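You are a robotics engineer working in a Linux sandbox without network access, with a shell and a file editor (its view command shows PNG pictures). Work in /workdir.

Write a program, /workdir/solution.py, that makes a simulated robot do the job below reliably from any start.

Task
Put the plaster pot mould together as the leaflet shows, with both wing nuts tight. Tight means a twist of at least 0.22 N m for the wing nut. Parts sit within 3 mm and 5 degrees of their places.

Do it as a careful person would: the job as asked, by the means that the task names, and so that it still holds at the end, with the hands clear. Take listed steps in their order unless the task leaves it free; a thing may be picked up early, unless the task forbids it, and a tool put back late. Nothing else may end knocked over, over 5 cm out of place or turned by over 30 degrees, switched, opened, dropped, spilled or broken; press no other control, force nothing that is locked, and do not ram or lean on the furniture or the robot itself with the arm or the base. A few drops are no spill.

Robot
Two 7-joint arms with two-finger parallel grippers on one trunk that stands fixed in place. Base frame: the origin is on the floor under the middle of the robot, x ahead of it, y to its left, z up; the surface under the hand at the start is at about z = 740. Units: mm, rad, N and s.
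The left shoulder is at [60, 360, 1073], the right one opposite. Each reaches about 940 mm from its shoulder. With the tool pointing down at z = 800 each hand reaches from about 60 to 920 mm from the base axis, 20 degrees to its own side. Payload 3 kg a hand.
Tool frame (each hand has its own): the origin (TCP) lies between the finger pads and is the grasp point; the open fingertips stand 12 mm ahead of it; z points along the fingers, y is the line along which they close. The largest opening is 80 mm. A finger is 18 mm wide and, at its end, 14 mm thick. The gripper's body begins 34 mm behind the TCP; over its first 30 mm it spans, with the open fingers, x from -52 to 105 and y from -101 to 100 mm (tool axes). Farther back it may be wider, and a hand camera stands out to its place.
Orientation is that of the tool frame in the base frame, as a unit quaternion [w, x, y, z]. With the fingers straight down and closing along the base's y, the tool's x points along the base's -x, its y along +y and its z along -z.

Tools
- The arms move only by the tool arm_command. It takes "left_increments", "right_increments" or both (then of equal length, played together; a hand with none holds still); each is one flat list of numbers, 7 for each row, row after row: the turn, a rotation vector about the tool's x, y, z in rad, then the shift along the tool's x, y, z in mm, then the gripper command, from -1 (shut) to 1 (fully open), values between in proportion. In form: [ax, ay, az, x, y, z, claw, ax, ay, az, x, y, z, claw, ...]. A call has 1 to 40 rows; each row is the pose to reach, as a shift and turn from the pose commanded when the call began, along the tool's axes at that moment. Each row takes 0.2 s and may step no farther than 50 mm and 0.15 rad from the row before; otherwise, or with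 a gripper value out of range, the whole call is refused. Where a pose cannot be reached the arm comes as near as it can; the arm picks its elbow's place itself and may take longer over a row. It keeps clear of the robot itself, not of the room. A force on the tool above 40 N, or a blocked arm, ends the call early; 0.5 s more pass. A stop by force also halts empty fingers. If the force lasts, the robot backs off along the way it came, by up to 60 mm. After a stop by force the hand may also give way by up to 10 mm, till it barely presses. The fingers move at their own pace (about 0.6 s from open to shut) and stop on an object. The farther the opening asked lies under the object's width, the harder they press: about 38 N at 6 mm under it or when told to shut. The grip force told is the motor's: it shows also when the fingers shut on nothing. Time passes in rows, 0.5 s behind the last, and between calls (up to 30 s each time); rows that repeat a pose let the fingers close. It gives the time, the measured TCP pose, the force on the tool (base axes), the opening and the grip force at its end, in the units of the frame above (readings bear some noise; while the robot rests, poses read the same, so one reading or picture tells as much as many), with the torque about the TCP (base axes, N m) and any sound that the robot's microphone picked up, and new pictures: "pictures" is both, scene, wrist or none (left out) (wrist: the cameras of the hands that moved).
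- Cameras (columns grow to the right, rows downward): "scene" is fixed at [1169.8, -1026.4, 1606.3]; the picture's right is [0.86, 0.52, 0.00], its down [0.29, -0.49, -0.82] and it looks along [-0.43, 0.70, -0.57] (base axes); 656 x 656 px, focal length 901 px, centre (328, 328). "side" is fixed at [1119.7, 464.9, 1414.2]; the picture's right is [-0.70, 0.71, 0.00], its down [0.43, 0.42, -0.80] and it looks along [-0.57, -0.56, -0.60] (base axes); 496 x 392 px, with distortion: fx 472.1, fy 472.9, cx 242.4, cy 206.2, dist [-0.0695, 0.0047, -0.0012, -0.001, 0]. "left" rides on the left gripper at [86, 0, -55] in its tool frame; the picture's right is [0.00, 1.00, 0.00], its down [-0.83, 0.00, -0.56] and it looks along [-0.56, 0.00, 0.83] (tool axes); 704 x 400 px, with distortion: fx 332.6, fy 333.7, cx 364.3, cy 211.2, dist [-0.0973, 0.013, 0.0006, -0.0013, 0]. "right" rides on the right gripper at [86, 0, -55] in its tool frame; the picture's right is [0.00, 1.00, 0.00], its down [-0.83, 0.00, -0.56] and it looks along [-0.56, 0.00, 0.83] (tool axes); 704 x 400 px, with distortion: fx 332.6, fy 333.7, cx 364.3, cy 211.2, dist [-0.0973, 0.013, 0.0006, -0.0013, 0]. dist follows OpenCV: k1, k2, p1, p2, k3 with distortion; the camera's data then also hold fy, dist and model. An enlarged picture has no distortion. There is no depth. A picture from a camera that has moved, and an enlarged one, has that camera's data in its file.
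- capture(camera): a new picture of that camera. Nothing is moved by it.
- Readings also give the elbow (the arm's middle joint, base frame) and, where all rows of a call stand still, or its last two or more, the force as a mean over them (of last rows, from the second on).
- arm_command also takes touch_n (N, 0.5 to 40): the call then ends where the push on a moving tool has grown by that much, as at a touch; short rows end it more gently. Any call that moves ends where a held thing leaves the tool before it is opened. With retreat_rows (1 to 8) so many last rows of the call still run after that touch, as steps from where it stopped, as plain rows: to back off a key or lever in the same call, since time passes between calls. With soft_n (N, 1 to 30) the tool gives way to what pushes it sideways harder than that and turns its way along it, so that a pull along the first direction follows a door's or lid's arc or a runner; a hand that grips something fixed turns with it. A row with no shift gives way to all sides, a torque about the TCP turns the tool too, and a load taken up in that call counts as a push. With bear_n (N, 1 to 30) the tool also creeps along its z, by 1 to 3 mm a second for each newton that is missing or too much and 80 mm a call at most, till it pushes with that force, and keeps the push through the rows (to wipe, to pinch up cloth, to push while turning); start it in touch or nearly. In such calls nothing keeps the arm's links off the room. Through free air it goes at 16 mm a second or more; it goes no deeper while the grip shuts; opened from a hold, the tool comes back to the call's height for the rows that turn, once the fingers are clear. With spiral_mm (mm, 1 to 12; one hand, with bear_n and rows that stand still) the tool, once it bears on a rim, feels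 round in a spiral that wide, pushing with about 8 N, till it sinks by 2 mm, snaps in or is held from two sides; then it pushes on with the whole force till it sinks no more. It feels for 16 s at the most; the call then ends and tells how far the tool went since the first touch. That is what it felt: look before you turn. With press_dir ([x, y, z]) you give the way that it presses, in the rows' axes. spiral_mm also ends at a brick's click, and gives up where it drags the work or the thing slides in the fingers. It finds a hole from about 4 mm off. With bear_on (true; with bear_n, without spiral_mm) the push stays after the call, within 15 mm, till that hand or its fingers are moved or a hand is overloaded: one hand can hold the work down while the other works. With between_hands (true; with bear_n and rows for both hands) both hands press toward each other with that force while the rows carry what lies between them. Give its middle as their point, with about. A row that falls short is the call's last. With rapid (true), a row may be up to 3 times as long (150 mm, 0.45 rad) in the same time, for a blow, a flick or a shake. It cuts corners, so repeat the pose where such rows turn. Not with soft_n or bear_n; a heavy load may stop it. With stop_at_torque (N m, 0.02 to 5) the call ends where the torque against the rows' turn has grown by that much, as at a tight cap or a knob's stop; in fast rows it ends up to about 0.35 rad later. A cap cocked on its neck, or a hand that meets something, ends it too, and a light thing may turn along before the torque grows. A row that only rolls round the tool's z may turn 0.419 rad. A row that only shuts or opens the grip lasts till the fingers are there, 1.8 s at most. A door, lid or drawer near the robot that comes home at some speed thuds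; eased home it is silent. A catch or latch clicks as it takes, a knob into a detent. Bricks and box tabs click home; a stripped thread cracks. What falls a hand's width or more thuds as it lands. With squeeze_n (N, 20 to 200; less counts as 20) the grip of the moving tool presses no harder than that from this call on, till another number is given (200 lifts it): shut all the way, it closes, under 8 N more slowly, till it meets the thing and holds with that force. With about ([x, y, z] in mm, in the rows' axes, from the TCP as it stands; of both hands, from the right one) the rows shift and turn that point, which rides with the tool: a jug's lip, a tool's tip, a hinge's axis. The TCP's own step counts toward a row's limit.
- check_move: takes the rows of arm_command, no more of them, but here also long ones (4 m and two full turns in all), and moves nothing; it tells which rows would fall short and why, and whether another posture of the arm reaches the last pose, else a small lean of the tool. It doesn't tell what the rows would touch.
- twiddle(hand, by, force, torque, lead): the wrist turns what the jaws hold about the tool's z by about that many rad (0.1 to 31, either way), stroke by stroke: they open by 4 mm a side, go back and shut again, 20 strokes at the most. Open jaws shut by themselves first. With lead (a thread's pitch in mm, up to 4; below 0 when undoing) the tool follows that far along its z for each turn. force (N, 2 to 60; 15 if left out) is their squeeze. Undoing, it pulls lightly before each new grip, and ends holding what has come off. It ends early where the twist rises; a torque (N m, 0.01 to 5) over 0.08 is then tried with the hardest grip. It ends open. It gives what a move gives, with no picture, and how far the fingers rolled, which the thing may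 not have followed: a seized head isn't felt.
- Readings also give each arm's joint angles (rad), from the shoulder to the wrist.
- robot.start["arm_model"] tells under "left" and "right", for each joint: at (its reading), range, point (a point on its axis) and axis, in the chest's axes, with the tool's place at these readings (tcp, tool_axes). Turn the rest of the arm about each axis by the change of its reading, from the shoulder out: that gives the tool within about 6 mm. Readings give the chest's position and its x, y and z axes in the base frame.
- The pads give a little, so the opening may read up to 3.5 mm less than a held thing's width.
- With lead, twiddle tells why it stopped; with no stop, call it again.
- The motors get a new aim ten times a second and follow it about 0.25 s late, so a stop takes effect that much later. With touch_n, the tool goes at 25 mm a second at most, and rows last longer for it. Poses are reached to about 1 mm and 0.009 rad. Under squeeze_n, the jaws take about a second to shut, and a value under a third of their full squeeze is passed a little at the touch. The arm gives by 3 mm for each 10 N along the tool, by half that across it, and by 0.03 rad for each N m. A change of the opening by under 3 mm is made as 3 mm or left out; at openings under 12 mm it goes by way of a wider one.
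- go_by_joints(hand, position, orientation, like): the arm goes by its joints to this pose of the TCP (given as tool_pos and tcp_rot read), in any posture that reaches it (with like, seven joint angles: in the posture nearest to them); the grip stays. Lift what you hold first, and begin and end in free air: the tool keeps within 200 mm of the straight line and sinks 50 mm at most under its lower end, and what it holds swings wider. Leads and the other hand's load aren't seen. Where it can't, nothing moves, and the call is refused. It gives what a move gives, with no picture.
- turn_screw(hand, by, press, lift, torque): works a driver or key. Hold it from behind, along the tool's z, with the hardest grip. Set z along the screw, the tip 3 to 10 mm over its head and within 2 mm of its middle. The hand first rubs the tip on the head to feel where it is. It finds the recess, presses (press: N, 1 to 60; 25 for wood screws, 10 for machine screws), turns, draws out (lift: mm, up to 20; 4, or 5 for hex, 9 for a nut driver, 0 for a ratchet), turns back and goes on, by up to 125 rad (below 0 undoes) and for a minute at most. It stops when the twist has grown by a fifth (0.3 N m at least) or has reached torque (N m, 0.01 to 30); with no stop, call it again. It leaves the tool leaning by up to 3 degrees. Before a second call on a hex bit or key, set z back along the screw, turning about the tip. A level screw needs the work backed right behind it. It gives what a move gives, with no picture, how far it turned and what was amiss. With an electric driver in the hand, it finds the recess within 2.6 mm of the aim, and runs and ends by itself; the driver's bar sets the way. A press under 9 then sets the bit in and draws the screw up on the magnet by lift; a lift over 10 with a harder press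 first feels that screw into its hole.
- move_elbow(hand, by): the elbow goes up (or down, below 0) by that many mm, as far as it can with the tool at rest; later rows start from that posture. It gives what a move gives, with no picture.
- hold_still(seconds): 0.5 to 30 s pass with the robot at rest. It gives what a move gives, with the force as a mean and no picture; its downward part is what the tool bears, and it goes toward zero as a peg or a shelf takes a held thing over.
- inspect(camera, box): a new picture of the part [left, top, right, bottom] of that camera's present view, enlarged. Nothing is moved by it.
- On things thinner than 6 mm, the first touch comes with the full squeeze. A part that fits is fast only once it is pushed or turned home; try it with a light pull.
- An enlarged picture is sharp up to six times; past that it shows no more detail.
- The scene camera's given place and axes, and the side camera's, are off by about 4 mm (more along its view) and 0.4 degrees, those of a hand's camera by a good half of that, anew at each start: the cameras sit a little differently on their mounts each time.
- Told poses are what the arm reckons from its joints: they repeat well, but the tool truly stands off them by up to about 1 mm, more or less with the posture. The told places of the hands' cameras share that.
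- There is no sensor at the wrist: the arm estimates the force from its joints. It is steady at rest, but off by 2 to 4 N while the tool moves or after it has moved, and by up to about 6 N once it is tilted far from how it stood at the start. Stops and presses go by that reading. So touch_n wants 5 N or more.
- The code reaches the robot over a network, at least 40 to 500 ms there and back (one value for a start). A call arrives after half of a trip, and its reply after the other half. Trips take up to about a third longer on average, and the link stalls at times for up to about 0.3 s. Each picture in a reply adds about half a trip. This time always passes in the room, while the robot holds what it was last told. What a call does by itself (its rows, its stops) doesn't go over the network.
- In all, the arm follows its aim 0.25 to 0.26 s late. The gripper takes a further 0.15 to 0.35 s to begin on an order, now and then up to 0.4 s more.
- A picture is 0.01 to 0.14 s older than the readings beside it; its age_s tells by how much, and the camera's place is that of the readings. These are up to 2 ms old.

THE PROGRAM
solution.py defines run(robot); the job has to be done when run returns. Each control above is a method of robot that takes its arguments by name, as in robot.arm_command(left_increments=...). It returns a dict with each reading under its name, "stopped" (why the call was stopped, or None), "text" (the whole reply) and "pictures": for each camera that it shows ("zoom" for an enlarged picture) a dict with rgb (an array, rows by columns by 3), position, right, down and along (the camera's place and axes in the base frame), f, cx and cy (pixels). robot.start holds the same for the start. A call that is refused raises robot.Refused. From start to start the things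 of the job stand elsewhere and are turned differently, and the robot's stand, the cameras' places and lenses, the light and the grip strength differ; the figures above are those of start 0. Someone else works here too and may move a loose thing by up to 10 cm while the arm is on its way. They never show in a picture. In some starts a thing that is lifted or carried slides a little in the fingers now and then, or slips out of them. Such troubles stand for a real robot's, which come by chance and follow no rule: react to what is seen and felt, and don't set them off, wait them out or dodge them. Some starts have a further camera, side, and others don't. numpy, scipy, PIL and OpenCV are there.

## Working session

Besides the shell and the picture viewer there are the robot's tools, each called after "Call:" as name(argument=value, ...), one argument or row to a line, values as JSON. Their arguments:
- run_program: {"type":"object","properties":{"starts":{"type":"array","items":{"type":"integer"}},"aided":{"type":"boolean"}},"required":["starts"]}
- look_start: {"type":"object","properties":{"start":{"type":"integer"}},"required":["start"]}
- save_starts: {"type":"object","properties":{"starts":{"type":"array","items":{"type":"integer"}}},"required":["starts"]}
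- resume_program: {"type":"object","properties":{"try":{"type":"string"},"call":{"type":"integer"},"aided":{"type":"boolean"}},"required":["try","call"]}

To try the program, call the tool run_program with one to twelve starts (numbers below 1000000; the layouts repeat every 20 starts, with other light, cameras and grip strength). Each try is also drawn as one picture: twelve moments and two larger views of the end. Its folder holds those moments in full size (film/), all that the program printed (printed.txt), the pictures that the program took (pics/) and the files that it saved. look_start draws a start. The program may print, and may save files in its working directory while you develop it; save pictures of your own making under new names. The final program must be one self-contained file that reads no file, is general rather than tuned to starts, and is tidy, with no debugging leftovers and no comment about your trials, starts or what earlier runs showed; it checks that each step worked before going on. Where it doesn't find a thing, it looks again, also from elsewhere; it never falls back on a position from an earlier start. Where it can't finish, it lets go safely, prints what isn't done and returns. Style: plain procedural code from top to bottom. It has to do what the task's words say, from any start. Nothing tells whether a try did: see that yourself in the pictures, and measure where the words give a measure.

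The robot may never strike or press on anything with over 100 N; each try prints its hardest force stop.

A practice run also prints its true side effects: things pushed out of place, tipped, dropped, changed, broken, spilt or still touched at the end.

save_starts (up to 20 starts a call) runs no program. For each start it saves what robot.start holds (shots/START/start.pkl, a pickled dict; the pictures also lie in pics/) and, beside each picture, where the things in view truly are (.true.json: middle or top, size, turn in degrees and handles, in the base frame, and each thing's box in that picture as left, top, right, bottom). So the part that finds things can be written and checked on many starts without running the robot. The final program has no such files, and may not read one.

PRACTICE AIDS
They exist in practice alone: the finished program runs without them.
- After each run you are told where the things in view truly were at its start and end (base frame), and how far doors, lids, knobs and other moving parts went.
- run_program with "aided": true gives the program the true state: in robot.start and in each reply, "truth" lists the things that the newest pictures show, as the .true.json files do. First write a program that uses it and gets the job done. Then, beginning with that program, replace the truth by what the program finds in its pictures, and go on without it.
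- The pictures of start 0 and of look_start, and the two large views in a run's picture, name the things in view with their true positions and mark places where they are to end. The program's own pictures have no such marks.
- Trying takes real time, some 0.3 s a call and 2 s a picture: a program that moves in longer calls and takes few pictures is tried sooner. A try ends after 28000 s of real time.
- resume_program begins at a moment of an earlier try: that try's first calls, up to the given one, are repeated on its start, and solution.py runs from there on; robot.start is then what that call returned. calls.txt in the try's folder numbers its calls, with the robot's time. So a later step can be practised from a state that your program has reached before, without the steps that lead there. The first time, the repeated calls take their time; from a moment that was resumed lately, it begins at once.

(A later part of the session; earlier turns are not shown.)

Call:
run_program(
  starts=[4,9],
)

```text
start 4: the program ran to its end; ended at 1067 s after 519 calls; force stops 0; side effects: none; picture: runs/023_start4/film.png
truly, at the start (base frame, mm): mould base middle [656.0, 71.0, 794.0], turned 11.0 degrees; plaster foot piece middle [649.0, 396.0, 763.0], turned -47.0 degrees; drain pin middle [554.0, 365.0, 764.0], turned 10.0 degrees; plaster side piece middle [762.0, 374.0, 775.0], turned -113.0 degrees; drain pin middle [529.0, 256.0, 755.0], turned -146.0 degrees; plaster side piece middle [574.0, -246.0, 775.0], turned -9.0 degrees; pouring plate middle [722.0, -170.0, 767.0], turned -78.0 degrees; wing nut middle [575.0, -134.0, 760.0], turned 106.0 degrees; wing nut middle [616.0, -347.0, 751.0], turned 83.0 degrees; ware board middle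 [648.0, -185.0, 750.0], turned -78.0 degrees; ware board middle [660.0, 300.0, 752.0], turned -90.0 degrees; tea towel middle [633.0, -504.0, 758.0], its own corners [[626.0, -491.0, 741.0], [580.0, -596.0, 745.0], [589.0, -589.0, 754.0], [741.0, -428.0, 741.0]], 30% lying open; leaflet middle [924.0, -20.0, 873.0], turned -92.0 degrees
truly, at the end (base frame, mm): mould base middle [655.0, 66.0, 794.0], turned 12.0 degrees; plaster foot piece middle [655.0, 67.0, 774.0], turned 12.0 degrees; drain pin middle [631.0, 62.0, 785.0], turned 47.0 degrees; plaster side piece middle [658.0, 52.0, 808.0], turned -168.0 degrees; drain pin middle [678.0, 72.0, 785.0], turned 72.0 degrees; plaster side piece middle [651.0, 81.0, 808.0], turned 12.0 degrees; pouring plate middle [654.0, 67.0, 834.0], turned -168.0 degrees; wing nut middle [733.0, 83.0, 851.0], turned 179.0 degrees; wing nut middle [576.0, 49.0, 851.0], turned -162.0 degrees; tea towel middle [633.0, -504.0, 758.0], its own corners [[626.0, -491.0, 741.0], [580.0, -596.0, 745.0], [589.0, -589.0, 754.0], [741.0, -428.0, 741.0]], 30% lying open; pink mailer left inner wall middle [410.0, -693.0, 741.0], turned to 0.0 degrees (shut 90.0, open 0.0); pink mailer left wall top middle [410.0, -728.0, 741.0], turned to 0.0 degrees (shut 90.0, open 0.0); ware board middle [660.0, 300.0, 752.0], turned -90.0 degrees; pink mailer left outer wall middle [410.0, -764.0, 741.0], turned to -0.0 degrees (shut 90.0, open 0.0); pink mailer left back ear middle [495.0, -776.0, 741.0], turned to 0.0 degrees (shut 90.0, open 0.0)
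truly, parts that move: pink mailer left inner wall turns from 90 (shut) to 0 (open) degrees: 0 at the start, 0 to 0 on the way, 0 at the end; pink mailer left wall top turns from 90 (shut) to 0 (open) degrees: 0 at the start, 0 to 0 on the way, 0 at the end; pink mailer left outer wall turns from 90 (shut) to 0 (open) degrees: -0 at the start, -0 to -0 on the way, -0 at the end; pink mailer left back ear turns from 90 (shut) to 0 (open) degrees: 0 at the start, 0 to 0 on the way, 0 at the end; pink mailer left lid wing turns from 90 (shut) to 0 (open) degrees: 0 at the start, 0 to 0 on the way, 0 at the end
Trying again: row 1 steps farther than a row can; nothing moved.
Trying again: row 1 steps farther than a row can; nothing moved.
Trying again: row 1 steps farther than a row can; nothing moved.
Trying again: row 1 steps farther than a row can; nothing moved.
Trying again: row 1 steps farther than a row can; nothing moved.
Trying again: row 1 steps farther than a row can; nothing moved.
Trying again: row 1 steps farther than a row can; nothing moved.
The mould is put together and both wing nuts are tight.

start 9: the program ran to its end; ended at 821 s after 449 calls; force stops 0; side effects: none; picture: runs/023_start9/film.png
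truly, at the start (base frame, mm): mould base middle [610.0, 20.0, 794.0], turned 151.0 degrees; plaster foot piece middle [657.0, 289.0, 763.0], turned -93.0 degrees; drain pin middle [562.0, 369.0, 764.0], turned 82.0 degrees; plaster side piece middle [742.0, 257.0, 775.0], turned -102.0 degrees; drain pin middle [556.0, 239.0, 764.0], turned -164.0 degrees; plaster side piece middle [645.0, -229.0, 775.0], turned -92.0 degrees; pouring plate middle [725.0, -231.0, 767.0], turned -92.0 degrees; wing nut middle [586.0, -256.0, 760.0], turned -10.0 degrees; wing nut middle [529.0, -328.0, 760.0], turned 49.0 degrees; ware board middle [650.0, -229.0, 750.0], turned -92.0 degrees; ware board middle [662.0, 289.0, 752.0], turned -93.0 degrees; tea towel middle [633.0, -504.0, 758.0], its own corners [[626.0, -491.0, 741.0], [580.0, -596.0, 745.0], [589.0, -589.0, 754.0], [741.0, -428.0, 741.0]], 30% lying open; leaflet middle [912.0, 20.0, 873.0], turned -87.0 degrees
truly, at the end (base frame, mm): mould base middle [610.0, 20.0, 794.0], turned 151.0 degrees; plaster foot piece middle [610.0, 20.0, 774.0], turned 151.0 degrees; drain pin middle [589.0, 32.0, 785.0], turned 81.0 degrees; plaster side piece middle [617.0, 33.0, 808.0], turned -29.0 degrees; drain pin middle [631.0, 9.0, 785.0], turned 152.0 degrees; plaster side piece middle [634.0, -258.0, 775.0], turned -93.0 degrees; pouring plate middle [725.0, -231.0, 767.0], turned -92.0 degrees; wing nut middle [586.0, -256.0, 760.0], turned -10.0 degrees; wing nut middle [529.0, -328.0, 760.0], turned 49.0 degrees; tea towel middle [633.0, -504.0, 758.0], its own corners [[626.0, -491.0, 741.0], [580.0, -596.0, 745.0], [589.0, -589.0, 754.0], [741.0, -428.0, 741.0]], 30% lying open; pink mailer left inner wall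 middle [410.0, -693.0, 741.0], turned to 0.0 degrees (shut 90.0, open 0.0); pink mailer left wall top middle [410.0, -728.0, 741.0], turned to 0.0 degrees (shut 90.0, open 0.0); pink mailer left outer wall middle [410.0, -764.0, 741.0], turned to -0.0 degrees (shut 90.0, open 0.0); ware board middle [662.0, 289.0, 752.0], turned -93.0 degrees; pink mailer left back ear middle [495.0, -776.0, 741.0], turned to 0.0 degrees (shut 90.0, open 0.0)
truly, parts that move: pink mailer left inner wall turns from 90 (shut) to 0 (open) degrees: 0 at the start, 0 to 0 on the way, 0 at the end; pink mailer left wall top turns from 90 (shut) to 0 (open) degrees: 0 at the start, 0 to 0 on the way, 0 at the end; pink mailer left outer wall turns from 90 (shut) to 0 (open) degrees: -0 at the start, -0 to -0 on the way, -0 at the end; pink mailer left back ear turns from 90 (shut) to 0 (open) degrees: 0 at the start, 0 to 0 on the way, 0 at the end
Trying again: the side is no longer where it was.
Trying again: the mould is no longer where it was.
Trying again: the mould is no longer where it was.
Trying again: the mould is no longer where it was.
Trying again: the mould is no longer where it was.
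Trying again: the mould is no longer where it was.
Trying again: the mould is no longer where it was.
Trying again: the mould is no longer where it was.
Trying again: the mould is no longer where it was.
Trying again: the mould is no longer where it was.
Stopped, because it went wrong too often. Not done: side, plate, nut, nut, tightening.
```

```bash
cd /workdir; grep -v "survey\|calibrate" runs/023_start4/log.txt | cut -c1-200 | head -120
```

```text
15 t83 close base [655.73 70.75 739.57] yaw 11.5 lean 0.1 merit inf shown 0.75
16 t83 checkpoint advance calls 36
17 t98 close foot [648.93 395.86 748.71] yaw -46.7 lean 0.1 merit 1.76 shown 0.85
18 t98 plan l w58 g[-44. 0. 17.] pitch 8>8 roll -0.1>1.5 FINAL [656. 71. 760.] lean 0
19 t103 refit foot [648.82 395.99 748.21] yaw -46.7 lean 0.2 q 0.86 by [-0.11 0.12 -0.88] all [0.86]
20 t111 gripped p [618.1 428.3 766.3] F [-0.4 0.8 -0.5] Tz -0.12 gap 57.9 short 0.26 width 58
21 t116 refit foot [654.77 70.47 858.59] yaw 11.5 lean 0.5 q 0.63 by [-0.26 -0.32 0.13] all [0.63 0.25 0.63 0.38]
22 t116 refit base [656.04 70.34 739.6 ] yaw 11.3 lean 0.1 q 0.84 by [ 0.31 -0.41 0.03] all [0.84]
23 t122 refit foot [656.42 71.45 774.19] yaw 11.4 lean 0.0 q 0.7 by [-0.09 0.01 -0.14] all [0.7 0.3 0.7 0.38]
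24 t122 refit base [655.17 70.47 739.6 ] yaw 11.2 lean 0.1 q 0.72 by [-0.87 0.12 -0. ] all [0.72]
25 t127 touch p [612.3 61.5 777.5] F [ 2.1 -0.2 2. ] Tz 0.00 gap 57.9 off [ 0.47 -0.52 -0.24]
26 t142 refit foot [655.19 70.02 759.71] yaw 11.0 lean 0.1 q 0.85 by [-0.46 0.06 0.35] all [0.85]
27 t142 refit base [655.48 70. 739.9 ] yaw 11.1 lean 0.1 q 0.71 by [ 0.31 -0.47 0.29] all [0.71]
28 t142 sits foot [655.19 70.02 759.71] yaw 11.0 lean 0.1 off [-0.32 0.11 -0.19] share 0.18
29 t142 checkpoint advance calls 67
30 t151 close pin [553.74 365.04 748.13] yaw 129.7 lean 0.8 merit 1.48 shown 0.42
31 t151 plan l w12 g[ 0. 0. 27.] pitch 1>0 roll 0.1>1.2 FINAL [632. 65. 770.] lean 0
32 t155 refit pin [553.07 365.34 749.21] yaw 141.0 lean 0.7 q 0.47 by [-0.66 0.3 -0.26] all [0.47]
33 t163 gripped p [553.1 364.9 777. ] F [0.5 1.1 1.1] Tz -0.06 gap 10.6 short 0.46 width 12
34 t168 refit pin [632.94 64.83 854.11] yaw 176.0 lean 0.9 q 0.53 by [ 1.45 -0.34 -1.4 ] all [0.53 0.3 0.52 0.33]
35 t168 refit foot [654.64 70.24 759.95] yaw 11.0 lean 0.1 q 0.75 by [-0.88 0.26 0.05] all [0.75]
36 t172 refit pin [631.92 66.01 787.72] yaw 176.0 lean 0.4 q 0.61 by [ 0.19 -0.12 -0.27] all [0.61 0.39 0.61 0.28]
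37 t172 refit foot [655.3 70.15 759.42] yaw 11.1 lean 0.1 q 0.69 by [ 0.67 -0.09 -0.52] all [0.69]
38 t179 touch p [630.9 65.9 797.9] F [ 2.4 -0.9 2.7] Tz -0.05 gap 10.6 off [ 0.74 0.16 -1.3 ]
39 t188 refit pin [631.11 65.96 769.26] yaw 175.4 lean 0.8 q 0.55 by [-1.39 0.3 0.84] all [0.55]
40 t188 refit foot [655.07 70.24 759.36] yaw 11.1 lean 0.0 q 0.8 by [-0.23 0.09 -0.07] all [0.8]
41 t188 sits pin [631.11 65.96 769.26] yaw 175.4 lean 0.8 off [ 0.44 -0.31 -0.41] share 0.24
42 t188 checkpoint advance calls 97
43 t197 close pin [528.71 255.85 739.65] yaw 26.6 lean 0.8 merit 1.52 shown 0.48
44 t197 plan l w12 g[ 0. 0. 27.] pitch 1>-0 roll 0.8>-1.5 FINAL [679. 75. 770.] lean 0
45 t201 refit pin [528.15 255.95 739.79] yaw 168.9 lean 0.8 q 0.44 by [-0.56 0.1 -0.26] all [0.44]
46 t210 gripped p [529.2 256.3 767.8] F [0.3 0.3 1. ] Tz -0.03 gap 10.9 short 0.93 width 12
47 t216 refit pin [678.22 74.44 854.22] yaw 26.4 lean 0.9 q 0.54 by [-1.23 -1.26 -1.26] all [0.54 0.32 0.53 0.26]
48 t216 refit foot [655.04 70.49 759.43] yaw 11.1 lean 0.1 q 0.81 by [-0.03 0.25 0.07] all [0.81]
49 t221 refit pin [679.5 75.35 787.59] yaw 25.9 lean 0.6 q 0.61 by [ 0.18 0.07 -0.01] all [0.61 0.44 0.61 0.31]
50 t221 refit foot [655.21 70.48 759.5 ] yaw 11.1 lean 0.1 q 0.75 by [ 0.18 -0.01 0.07] all [0.75]
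51 t228 touch p [679.4 75.2 797.8] F [-2.6 -0.6 2.4] Tz -0.11 gap 10.9 off [-0.11 -0.37 -1.28]
52 t238 refit pin [679.28 75.54 769.29] yaw 26.2 lean 1.1 q 0.53 by [0.62 0.81 0.79] all [0.53]
53 t238 refit foot [655.57 70.56 759.66] yaw 11.2 lean 0.1 q 0.79 by [0.36 0.08 0.16] all [0.79]
54 t238 sits pin [679.28 75.54 769.29] yaw 26.2 lean 1.1 off [ 0.29 0.22 -0.65] share 0.35
55 t238 checkpoint advance calls 128
56 t246 close side [ 571.51 -260.13 748.94] yaw -8.9 lean 0.2 merit 1.86 shown 0.77
57 t254 plan r w29 g[-1. 14. 38.] pitch -7>-7 roll 1.2>1.2 FINAL [656. 71. 782.] lean 0
58 t258 refit side [ 571.62 -259.92 748.53] yaw -8.7 lean 0.2 q 0.79 by [ 0.11 0.21 -0.79] all [0.79]
59 t266 gripped p [ 573.6 -245.3 788.2] F [0.9 0.5 1.3] Tz 0.17 gap 29.0 short 0.54 width 29.0
60 t272 refit side [654.86 74.83 856.58] yaw 11.1 lean 0.5 q 0.82 by [ 0.4 0.43 -0.26] all [0.82 0.28 0.82 0.22]
61 t272 refit foot [655.68 70.47 759.62] yaw 11.3 lean 0.1 q 0.86 by [ 0.11 -0.08 -0.04] all [0.86]
62 t276 refit side [655.33 74.11 795.36] yaw 11.6 lean 0.2 q 0.81 by [-0.04 -0.08 0.01] all [0.81 0.27 0.81 0.23]
63 t276 refit foot [655.69 70.65 759.14] yaw 11.5 lean 0.1 q 0.73 by [ 0.01 0.18 -0.48] all [0.73]
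64 t284 touch p [652.6 84.7 821.1] F [ 1.3 -0.6 6.6] Tz 0.06 gap 29.0 off [ 0.51 0.19 -0. ]
65 t293 refit side [655.73 70.69 781.13] yaw 11.6 lean 0.2 q 0.83 by [-0.49 -0.09 -0.01] all [0.83]
66 t293 refit foot [655.73 70.5 759.2 ] yaw 11.4 lean 0.2 q 0.76 by [ 0.05 -0.15 0.06] all [0.76]
67 t293 sits side [655.73 70.69 781.13] yaw 11.6 lean 0.2 off [ 0. 0.25 -0.07] share 0.13
68 t293 checkpoint advance calls 160
69 t308 close side [749. 379.4 748.59] yaw -112.6 lean 0.3 merit 1.9 shown 0.82
70 t308 plan l w14 g[24. 22. 44.] pitch -0>-0 roll -1.2>-1.7 FINAL [656. 70. 781.] lean 0
71 t314 refit side [748.59 379.38 748.42] yaw -112.7 lean 0.2 q 0.88 by [-0.41 -0.03 -0.22] all [0.88]
72 t322 gripped p [759. 348.9 793.3] F [0.2 0.9 1.7] Tz -0.18 gap 13.4 short 0.28 width 14.5
73 t327 refit side [656.81 65.71 855.24] yaw -168.3 lean 1.0 q 0.83 by [-0.01 -0.12 -0.37] all [0.83 0.41 0.83 0.14]
74 t327 refit foot [655.38 70.52 759.2 ] yaw 11.3 lean 0.2 q 0.77 by [-0.35 0.01 0. ] all [0.77]
75 t332 refit side [656.42 66.17 795.34] yaw -168.6 lean 0.3 q 0.82 by [-0.03 -0.1 -0.03] all [0.82 0.39 0.82 0.15]
76 t332 refit foot [655.61 70.5 759.19] yaw 11.2 lean 0.2 q 0.57 by [ 0.23 -0.02 -0.01] all [0.57]
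77 t339 touch p [636.4 43.3 825.9] F [-1.4 0.7 5.1] Tz -0.14 gap 13.4 off [-0.03 -0.5 0.07]
78 t349 refit side [656.01 69.87 781.79] yaw -168.5 lean 0.1 q 0.82 by [ 0.36 -0.08 0.53] all [0.82]
79 t349 refit foot [655.5 70.16 759.58] yaw 11.2 lean 0.2 q 0.84 by [-0.11 -0.34 0.39] all [0.84]
80 t349 sits side [656.01 69.87 781.79] yaw -168.5 lean 0.1 off [-0.38 0.32 0.21] share 0.23
81 t349 checkpoint advance calls 192
82 t362 close plate [ 721.71 -169.96 759.81] yaw 101.8 lean 0.1 merit 1.86 shown 0.83
83 t362 plan r w58 g[ 0. 0. 14.] pitch -0>0 roll -0.7>1.2 FINAL [656. 70. 828.] lean 0
84 t366 elbow p [ 722.5 -169.8 820.6] F [ 1.7 -0.7 -0.1] Tz -0.03 gap 79.8 drop 25.12 q [-0.24 0.88 0.62 1.6 -0.62 0.87 -1.15]
85 t368 raised p [ 722.2 -169.5 821.1] F [1.1 0.2 0.4] Tz -0.03 gap 79.8 q [ 0.03 0.78 0.29 1.62 -0.29 0.78 -1.34] s None
86 t368 refit plate [ 721.79 -169.34 760.62] yaw 101.9 lean 0.1 q 0.89 by [ 0.08 0.62 -0.73] all [0.89]
87 t376 gripped p [ 722.5 -169.2 775.2] F [2.1 0.7 1.4] Tz 0.01 gap 57.8 short 0.89 width 58
88 t382 refit plate [643.55 128.09 872.19] yaw 11.5 lean 0.4 q 0.84 by [-0.52 -0.9 -0.33] all [0.84 0.17 0.84 0.12]
89 t382 refit base [655.67 70.46 739.58] yaw 11.2 lean 0.2 q 0.74 by [0.23 0.26 0.01] all [0.74]
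90 t386 refit plate [656.49 70. 857.59] yaw 11.0 lean 0.3 q 0.83 by [-0.01 0.01 0. ] all [0.83 0.18 0.83 0.23]
91 t386 refit base [655.76 70.14 739.69] yaw 11.3 lean 0.2 q 0.69 by [ 0.1 -0.32 0.11] all [0.69]
92 t394 touch p [656.3 71. 842.2] F [ 0.3 -0.9 3.8] Tz -0.17 gap 57.8 off [-0.44 0.86 -0.41]
93 t404 refit plate [655.13 70.99 826.87] yaw 11.2 lean 0.3 q 0.82 by [-0.49 0.15 -0.42] all [0.82]
94 t404 sits plate [655.13 70.99 826.87] yaw 11.2 lean 0.3 off [-0.72 1.17 -0.83] share 0.73
95 t404 checkpoint screw_on calls 224
96 t413 close nut [ 616.04 -347.38 739.44] yaw 83.5 lean 0.1 merit 1.2 shown 0.61
97 t413 plan r w19 g[ 0. 0. 15.] pitch -0>0 roll -0.7>1.3 FINAL [578. 54. 847.] lean 0
98 t418 refit nut [ 615.99 -347.59 739.97] yaw 82.7 lean 0.2 q 0.68 by [-0.05 -0.2 -0.05] all [0.68]
99 t424 gripped p [ 616.4 -346.9 754.4] F [2.3 0. 0.7] Tz 0.06 gap 17.0 short 0.94 width 19.0
100 t430 refit nut [578.06 54.03 883.52] yaw -153.3 lean 1.0 q 0.69 by [-0.44 0.16 -0.54] all [0.69 0.48 0.69 0.38]
101 t430 refit base [655.53 70.23 739.69] yaw 11.2 lean 0.1 q 0.73 by [-0.24 0.08 -0.01] all [0.73]
102 t434 refit nut [577.99 54.76 855.12] yaw -153.8 lean 0.2 q 0.65 by [0.12 0.07 0.1 ] all [0.65 0.47 0.65 0.36]
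103 t434 refit base [655.91 70.15 739.73] yaw 11.1 lean 0.1 q 0.57 by [ 0.38 -0.07 0.04] all [0.57]
104 t439 touch p [576.4 54.3 861.8] F [-0.4 -1.5 5.5] Tz -0.02 gap 17.0 off [-0.58 -0.2 -0.43]
105 t445 thread nut [577.16 54.5 846.51] yaw -59.3 lean 1.1 p [577.3 54.1 861.4] F [ 1.8 -0.8 4.6] Tz 0.11 gap 16.8 sank 0.41 angle 4.63 s None
106 t445 refit nut [576.87 54.93 846.14] yaw -54.5 lean 0.2 q 0.6 by [-0.28 0.43 -0.37] all [0.6 0.42 0.6 0.31]
>>> Trying again: row 1 steps farther than a row can; nothing moved.
107 t454 checkpoint screw_on calls 252
108 t464 close base [655.31 70.48 739.82] yaw 11.3 lean 0.2 merit inf shown 0.73
109 t467 nut nut [577.4 54.5 845.91] yaw -56.1 lean 0.4 q 0.72 high 5.85 off [ 0.18 -0.09] lag -0.03
110 t479 stroke p [577. 54.8 860. ] F [ 2.9 0.7 -2.3] Tz -0.03 gap 17.0 turned 3.14 high 5.22 s None
>>> Trying again: row 1 steps farther than a row can; nothing moved.
111 t487 checkpoint screw_on calls 268
112 t497 close base [654.94 70.42 740.39] yaw 11.5 lean 0.3 merit inf shown 0.78
113 t500 nut nut [577.26 54.36 845.48] yaw 125.0 lean 0.3 q 0.66 high 4.86 off [0.34 0.15] lag 0.01
114 t511 stroke p [577.1 53.9 859.7] F [3.1 0.3 0.2] Tz -0.09 gap 17.0 turned 3.14 high 4.23 s None
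115 t518 stroke p [577.1 53.6 859.9] F [ 3.4 -0.6 -0.2] Tz 0.11 gap 16.6 turned 3.14 high 3.61 s None
116 t525 stroke p [577.1 53.5 858.3] F [ 2.8 -2.1 0.7] Tz 0.00 gap 17.0 turned 3.15 high 2.98 s None
117 t525 nut nut [576.47 54.36 843.46] yaw -56.3 lean 0.1 q 0.62 high 2.84 off [-0.44 0.15] lag -0.01
118 t532 stroke p [577.5 53.5 858.6] F [2.2 0.4 1.2] Tz 0.01 gap 16.6 turned 3.15 high 2.21 s None
119 t540 stroke p [576.8 52.7 856.7] F [ 2.9 -4.1 -0.2] Tz -0.04 gap 17.0 turned 3.15 high 1.59 s None
>>> Trying again: row 1 steps farther than a row can; nothing moved.
120 t548 checkpoint screw_on calls 293
121 t558 close base [654.68 70.12 740.06] yaw 11.7 lean 0.2 merit inf shown 0.8
122 t561 nut nut [576.92 53.66 842.17] yaw -56.5 lean 0.2 q 0.68 high 1.97 off [0.32 0.09] lag 0.01
123 t572 stroke p [576.9 52.7 856.2] F [-1.7 -2.7 0. ] Tz -0.08 gap 17.0 turned 3.15 high 1.34 s None
124 t579 stroke p [577.3 51.7 856.8] F [ 2. -3.4 1.2] Tz 0.02 gap 16.6 turned 3.15 high 0.72 s None
>>> Trying again: row 1 steps farther than a row can; nothing moved.
125 t587 checkpoint screw_on calls 311
126 t597 close base [654.61 69.93 739.25] yaw 12.0 lean 0.4 merit inf shown 0.66
127 t600 nut nut [577.02 52.92 841.12] yaw -60.2 lean 0.4 q 0.67 high 1.69 off [0.28 0.26] lag -0.06
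128 t612 stroke p [576.2 53.1 855.1] F [ 2.2 -0.1 -2.5] Tz -0.07 gap 17.0 turned 3.13 high 1.06 s None
>>> Trying again: row 1 steps farther than a row can; nothing moved.
129 t621 checkpoint screw_on calls 327
```

```bash
cd /workdir; grep -v "survey\|calibrate" runs/023_start4/log.txt | cut -c1-200 | tail -n +121
```

```text
130 t630 close base [654.43 69.21 739.52] yaw 12.3 lean 0.5 merit inf shown 0.7
131 t633 nut nut [577.12 52.13 840.74] yaw 122.7 lean 0.4 q 0.67 high 1.0 off [0.42 0.65] lag 0.04
132 t644 stroke p [576.5 50.3 854.6] F [-2.2 -1. 1.9] Tz -0.05 gap 17.0 turned 2.51 high 0.5 s None
133 t644 nut nut [576.47 50.26 839.86] yaw -21.8 lean 0.2 q 0.66 high 0.13 off [-0.22 -1.23] lag -0.01
134 t647 checkpoint screw_on calls 342
135 t656 close nut [ 575.65 -134.21 748.41] yaw -74.1 lean 1.4 merit 1.0 shown 0.43
136 t663 plan l w19 g[ 0. 0. 15.] pitch -1>0 roll 0.3>1.4 FINAL [733. 85. 847.] lean 0
137 t669 refit nut [ 575.13 -133.28 749.72] yaw -73.9 lean 1.3 q 0.61 by [-0.51 0.93 -0.5 ] all [0.61]
138 t677 gripped p [ 575.1 -133.4 765.2] F [0.8 0.7 1.6] Tz -0.15 gap 16.5 short 0.56 width 19.0
139 t684 refit nut [732.25 86.17 881.19] yaw 56.1 lean 1.5 q 0.65 by [ 0.06 0.14 -1.04] all [0.65 0.4 0.65 0.36]
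140 t684 refit base [654.68 69.64 739.52] yaw 12.6 lean 0.4 q 0.58 by [ 0.25 0.43 -0.01] all [0.58]
141 t688 refit nut [733.34 86.93 853.97] yaw 57.6 lean 0.8 q 0.65 by [ 0.12 0.17 -0.11] all [0.65 0.39 0.65 0.34]
142 t688 refit base [654.44 69.35 739.59] yaw 12.5 lean 0.4 q 0.51 by [-0.24 -0.28 0.08] all [0.51]
143 t695 touch p [732.7 85.3 863.8] F [-1.5 1. 6.7] Tz -0.08 gap 16.3 off [-0.18 -0.28 0.16]
144 t700 thread nut [733.29 85.58 846.77] yaw 148.6 lean 1.2 p [733.4 85.3 863.4] F [-2.1 0.4 3. ] Tz 0.07 gap 16.3 sank 0.4 angle 4.69 s None
145 t700 refit nut [733.32 85.47 846.14] yaw 150.4 lean 0.3 q 0.62 by [ 0.03 -0.11 -0.63] all [0.62 0.4 0.62 0.29]
146 t708 stroke p [733.3 85.5 859.2] F [ 1.4 -1.3 2.1] Tz -0.15 gap 17.3 turned 3.15 high 6.01 s None
147 t708 nut nut [733.22 85.5 845.56] yaw -29.8 lean 0.5 q 0.63 high 6.05 off [ 0.41 -0.42] lag 0.0
>>> Trying again: row 1 steps farther than a row can; nothing moved.
148 t717 checkpoint screw_on calls 377
149 t726 close base [654.29 67.92 740.66] yaw 12.8 lean 0.6 merit inf shown 0.69
150 t730 nut nut [732.61 85.7 845.8 ] yaw -29.9 lean 0.2 q 0.69 high 5.25 off [-0.08 1.09] lag -0.01
151 t740 stroke p [732.9 84.7 860.4] F [0. 0.9 1.1] Tz -0.14 gap 16.6 turned 3.15 high 4.63 s None
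152 t747 stroke p [732.8 84.4 859.9] F [0.9 2.4 1.2] Tz -0.10 gap 16.6 turned 3.15 high 4.0 s None
153 t755 stroke p [733.1 84.2 858.1] F [ 1.2 -0.4 -2.2] Tz -0.19 gap 17.0 turned 3.14 high 3.37 s None
154 t755 nut nut [732.61 84.45 843.53] yaw 149.1 lean 0.5 q 0.63 high 3.0 off [-0.07 -0.19] lag -0.01
>>> Trying again: row 1 steps farther than a row can; nothing moved.
155 t763 checkpoint screw_on calls 398
156 t773 close base [653.85 67.73 740.81] yaw 12.5 lean 0.7 merit inf shown 0.76
157 t776 nut nut [732.15 85. 843.53] yaw 149.0 lean 0.2 q 0.69 high 2.83 off [-0.23 1.12] lag 0.0
158 t787 stroke p [731.9 84. 857.2] F [-4.4 0.4 1.1] Tz -0.06 gap 17.0 turned 3.14 high 2.21 s None
159 t794 stroke p [731.2 84.7 858.5] F [-2.7 1.8 2.8] Tz -0.01 gap 16.6 turned 3.14 high 1.58 s None
160 t802 stroke p [731.2 84.8 855.9] F [-1.6 1.7 0.1] Tz -0.05 gap 17.0 turned 3.14 high 0.96 s None
161 t802 nut nut [732.85 83.85 841.61] yaw -31.4 lean 0.5 q 0.6 high 0.93 off [ 0.48 -0.06] lag -0.01
162 t809 stroke p [731.1 83.3 857. ] F [ 0.7 -2. 3.4] Tz -0.10 gap 16.6 turned 2.14 high 0.5 s None
163 t809 nut nut [732.77 84.11 841.16] yaw -155.8 lean 0.3 q 0.65 high 0.47 off [0.41 0.2 ] lag -0.03
164 t813 checkpoint tighten_both calls 420
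165 t819 nut nut [731.89 84.17 841.8 ] yaw -155.6 lean 0.3 q 0.67 high 1.11 off [-0.47 0.27] lag 0.0
166 t836 stroke p [732.2 84.1 856.3] F [0.4 0.5 1.2] Tz 0.00 gap 16.8 turned 1.55 high 0.8 s None
167 t839 nut nut [732.13 84.45 840.97] yaw 116.8 lean 0.4 q 0.62 high 0.28 off [-0.23 0.55] lag 0.02
168 t839 tighten p [732.2 84.1 856.3] F [0.5 0.8 0.9] Tz -0.03 gap 16.8 total -0.61 trace [ 0. -0.04 -0.03 -0.03]
169 t852 stroke p [732.3 83.9 855.5] F [0. 1. 1.] Tz -0.18 gap 17.0 turned 1.55 high -0.03 s None
170 t856 nut nut [732.74 84.13 840.62] yaw 26.9 lean 0.3 q 0.66 high -0.06 off [0.38 0.22] lag -0.02
171 t856 tighten p [732.3 83.9 855.5] F [0.1 0.9 0.7] Tz -0.18 gap 17.0 total 0.96 trace [-0.18 -0.18 -0.17 -0.18]
172 t871 stroke p [732.6 83.6 856. ] F [ 4.2 -1.1 1. ] Tz -0.12 gap 16.6 turned 1.55 high -0.37 s None
173 t874 nut nut [732.21 84.38 840.35] yaw -60.1 lean 0.8 q 0.59 high -0.34 off [-0.15 0.46] lag 0.03
174 t874 tighten p [732.5 83.6 856. ] F [ 3.9 -0.9 1. ] Tz -0.15 gap 16.6 total 2.47 trace [-0.12 -0.11 -0.11 -0.15]
175 t888 stroke p [732.7 83.8 854.9] F [ 1.2 2.5 -3.1] Tz -0.15 gap 17.0 turned 1.55 high -0.65 s None
176 t892 nut nut [732.44 83.55 840.38] yaw -148.8 lean 0.4 q 0.66 high -0.3 off [ 0.08 -0.37] lag 0.0
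177 t892 tighten p [732.5 83.6 855.2] F [ 1.3 2.3 -3.4] Tz -0.14 gap 17.0 total 4.02 trace [-0.15 -0.15 -0.15 -0.14]
178 t906 stroke p [731.8 83.6 856.4] F [-2.2 -1. 4.9] Tz 0.01 gap 16.3 turned 1.55 high -0.61 s None
179 t910 nut nut [731.92 83.74 839.65] yaw 122.2 lean 0.4 q 0.63 high -1.04 off [-0.44 -0.18] lag -0.0
180 t910 tighten p [731.8 83.7 856.4] F [-2.3 -0.8 4.9] Tz 0.00 gap 16.3 total 3.43 trace [0.01 0.03 0.01 0. ]
181 t922 stroke p [733.5 84.9 853.9] F [-1. 0.9 -3.1] Tz -0.04 gap 17.0 turned 1.55 high -1.35 s None
182 t926 nut nut [732.85 84.59 839.49] yaw 34.1 lean 0.2 q 0.63 high -1.21 off [0.5 0.67] lag 0.01
183 t926 tighten p [733.5 84.9 854. ] F [-0.3 1.5 -2.5] Tz -0.06 gap 17.0 total 4.97 trace [-0.04 -0.04 -0.08 -0.06]
184 t941 stroke p [732.4 84. 858.1] F [ 2. -0.1 0.4] Tz 0.02 gap 15.5 turned 1.17 high -1.44 s e commanded pose is now the measured one
185 t945 nut nut [732.61 84.03 839.17] yaw -1.6 lean 0.3 q 0.63 high -1.52 off [0.25 0.11] lag 0.54
186 t945 tighten p [732.4 84. 858.1] F [1.6 0.9 0. ] Tz 0.11 gap 15.5 total 5.6 trace [0.02 0.07 0.07 0.11]
187 t958 close base [654.34 67.03 740.53] yaw 12.1 lean 0.7 merit inf shown 0.8
188 t968 nut nut [576.94 49.98 840.15] yaw -21.2 lean 0.4 q 0.69 high -0.49 off [0.43 0.89] lag 0.01
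189 t988 stroke p [576.4 49. 855.2] F [ 3.6 -0.8 0. ] Tz 0.18 gap 16.6 turned 1.55 high -0.8 s None
190 t992 nut nut [576.45 48.88 839.38] yaw -106.0 lean 0.5 q 0.64 high -1.25 off [-0.06 -0.22] lag 0.07
191 t992 tighten p [576.4 49. 855.2] F [ 3.1 -0.9 0.2] Tz 0.17 gap 16.6 total 1.48 trace [0.18 0.15 0.15 0.17]
192 t1009 stroke p [576.7 49.2 856.9] F [1.5 1.1 1.2] Tz 0.05 gap 15.7 turned 1.52 high -1.55 s e commanded pose is now the measured one
193 t1013 nut nut [576.33 49.23 839.09] yaw -161.9 lean 0.4 q 0.68 high -1.54 off [-0.17 0.12] lag 0.54
194 t1013 tighten p [576.7 49.2 856.9] F [0.7 0.8 0.5] Tz 0.10 gap 15.7 total 2.46 trace [0.05 0.06 0.09 0.1 ]
195 t1023 close base [653.79 66.72 740.12] yaw 12.7 lean 0.8 merit inf shown 0.73
196 t1032 nut nut [732.25 83.55 839.49] yaw 0.1 lean 0.3 q 0.65 high -0.41 off [-0.13 0.45] lag 0.03
197 t1046 stroke p [732.8 83.3 856.3] F [0.3 0.7 2.3] Tz 0.05 gap 16.2 turned 0.62 high -0.53 s e commanded pose is now the measured one
198 t1049 nut nut [732.88 83.3 839.06] yaw -1.2 lean 0.4 q 0.66 high -0.84 off [0.5 0.21] lag 0.59
199 t1049 tighten p [732.8 83.2 856.3] F [-0.5 1. 1. ] Tz 0.14 gap 16.2 total 0.02 trace [0.05 0.14 0.02 0.14]
200 t1062 close base [654.1 66.18 740.58] yaw 12.2 lean 0.8 merit inf shown 0.76
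>>> The mould is put together and both wing nuts are tight.
```

View /workdir/runs/023_start4/film.png

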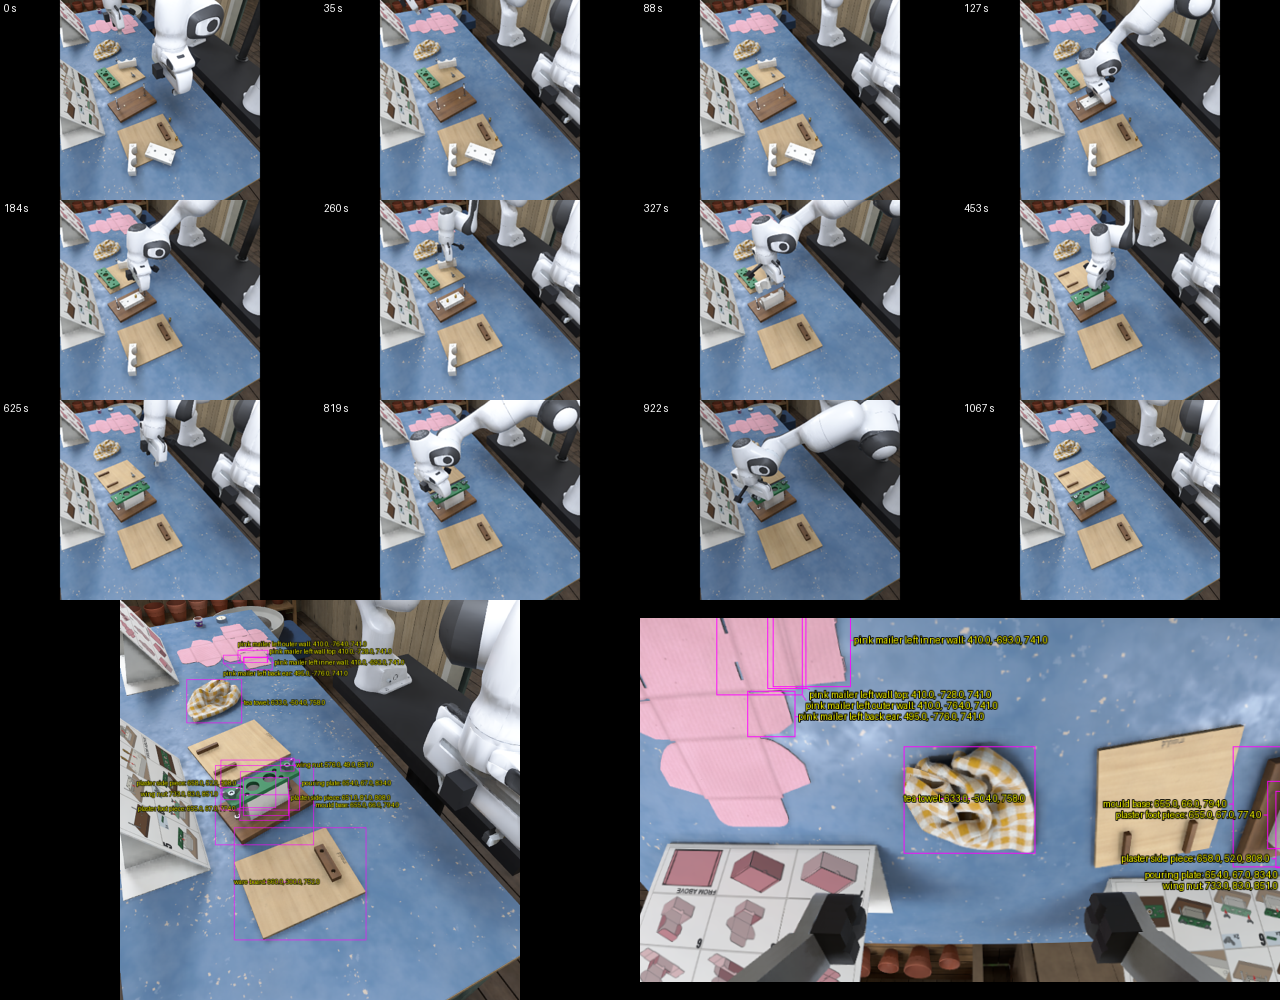

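```bash
cd /workdir; grep -v "survey\|calibrate" runs/023_start9/log.txt | cut -c1-190 | sed -n '50,85p'; grep -n "t44[5-9]\.\|t45[0-4]\." runs/023_start4/trace.txt | cut -c1-250
```

```text
64 t293 refit side [612. 24.18 795.52] yaw -29.7 lean 0.4 q 0.8 by [-0.02 -0.05 0.02] all [0.8 0.29 0.8 0.23]
65 t293 refit foot [609.74 20.49 759.36] yaw -29.3 lean 0.1 q 0.82 by [0.54 0.16 0.01] all [0.82]
66 t300 touch p [617.5 32.7 820.5] F [0.2 1.2 3.9] Tz 0.05 gap 28.9 off [ 0.57 -0.33 -0.24]
67 t312 refit side [610. 20.74 782. ] yaw -29.4 lean 0.3 q 0.72 by [-0.29 0.59 0.89] all [0.72]
68 t312 refit foot [610.08 20.54 759.84] yaw -29.4 lean 0.0 q 0.78 by [0.34 0.04 0.48] all [0.78]
69 t312 sits side [610. 20.74 782. ] yaw -29.4 lean 0.3 off [-0.17 0.16 0.16] share 0.11
70 t312 checkpoint advance calls 168
71 t324 close side [ 629.64 -228.76 747.67] yaw -91.3 lean 0.2 merit 1.77 shown 0.6
72 t324 plan r w14 g[-25. 22. 44.] pitch 8>8 roll -0.5>1.8 FINAL [610. 21. 782.] lean 0
73 t329 refit side [ 629.64 -228.76 749.73] yaw -91.3 lean 0.2 q 0.1 by [-0.29 0.84 0.19] all [0.1]
>>> Trying again: the side is no longer where it was.
74 t329 checkpoint advance calls 177
75 t337 close base [608.09 20.57 739.54] yaw 150.9 lean 0.2 merit inf shown 0.67
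76 t346 close side [ 658.97 -245.86 747.32] yaw -91.5 lean 88.9 merit 0.91 shown 0.29
77 t358 candidate side [ 621.01 -256.86 749.26] yaw -91.6 lean 1.0 merit 1.7
78 t370 close side [ 621.6 -258.31 748.14] yaw -91.6 lean 0.2 merit 1.82 shown 0.68
79 t370 plan r w14 g[-25. 22. 44.] pitch 7>8 roll -0.5>1.8 FINAL [608. 21. 782.] lean 0
80 t375 refit side [ 621.65 -258.52 748.72] yaw -91.6 lean 0.2 q 0.77 by [ 0.05 -0.2 -0.58] all [0.77]
81 t381 gripped p [ 644.4 -233.7 794.2] F [ 1.4 -0.4 2.6] Tz -0.06 gap 13.2 short 0.76 width 14.5
82 t387 refit side [606.51 16.62 855.77] yaw 151.8 lean 1.2 q 0.73 by [-0.23 -0.44 -0.69] all [0.73 0.37 0.73 0.21]
83 t387 refit foot [608.15 20.61 759.54] yaw -29.1 lean 0.2 q 0.0 by [0. 0. 0.] all [0.]
>>> Trying again: the mould is no longer where it was.
84 t394 refit side [ 621.22 -258.5 773.8 ] yaw -92.1 lean 0.5 q 0.76 by [ 0.14 0.06 -0.25] all [0.76 0.36 0.75 0.28]
85 t400 down side [ 622.26 -258.38 747.98] yaw -91.6 lean 0.1 p [ 645.3 -233.9 794.1] F [ 0.7 -0.2 5.3] Tz 0.24 gap 13.1 short 1.78
86 t411 close base [608.16 20.57 739.38] yaw 150.9 lean 0.3 merit inf shown 0.66
87 t420 close side [ 621.47 -258.35 747.98] yaw -91.8 lean 0.2 merit 1.89 shown 0.76
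88 t420 plan r w14 g[-25. 22. 44.] pitch 7>8 roll -0.5>1.8 FINAL [608. 21. 781.] lean 0
89 t425 refit side [ 621.86 -258.71 748.65] yaw -91.6 lean 0.2 q 0.77 by [ 0.38 -0.35 -0.68] all [0.77]
90 t433 gripped p [ 644.2 -233.9 793.3] F [0.6 0.4 1.3] Tz -0.06 gap 13.4 short 0.55 width 14.5
91 t439 refit side [606.38 16.37 856.07] yaw 151.7 lean 1.5 q 0.75 by [-0.08 -0.22 -0.52] all [0.75 0.37 0.75 0.19]
92 t439 refit foot [608.24 20.65 759.38] yaw -29.1 lean 0.3 q 0.0 by [0. 0. 0.] all [0.]
>>> Trying again: the mould is no longer where it was.
93 t446 refit side [ 621.11 -258.08 772.65] yaw -92.2 lean 0.5 q 0.74 by [ 0.13 0.16 -0.18] all [0.74 0.36 0.74 0.25]
94 t452 down side [ 621.99 -258.15 747.97] yaw -91.7 lean 0.2 p [ 645.2 -233.9 792.9] F [ 0.8 -0.4 1.8] Tz 0.11 gap 13.3 short 1.72
95 t462 close base [607.91 20.6 739.36] yaw 151.0 lean 0.3 merit inf shown 0.59
96 t471 close side [ 621.47 -258.19 747.59] yaw -91.8 lean 0.2 merit 1.79 shown 0.61
169:249 t451.0 arm_command right n14  p[577.1  54.9 858.7] q[ 0.34  0.65  0.38  1.75 -0.32  0.8  -1.32] F[ 2.7 -0.9  0.6] T[0.05 0.27 0.03] gap17.4  
170:251 t453.0 arm_command right n2  p[576.8  55.2 858.7] q[ 0.34  0.65  0.38  1.75 -0.32  0.8  -1.32] F[0.5 0.5 0.6] T[0.05 0.28 0.02] gap56.3  
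171:252 t454.5 arm_command right n4  p[576.7  55.4 889.5] q[ 0.33  0.6   0.4   1.75 -0.29  0.85 -1.33] F[ 1.9 -1.9 -0.4] T[0.14 0.28 0.02] gap56.3  
```

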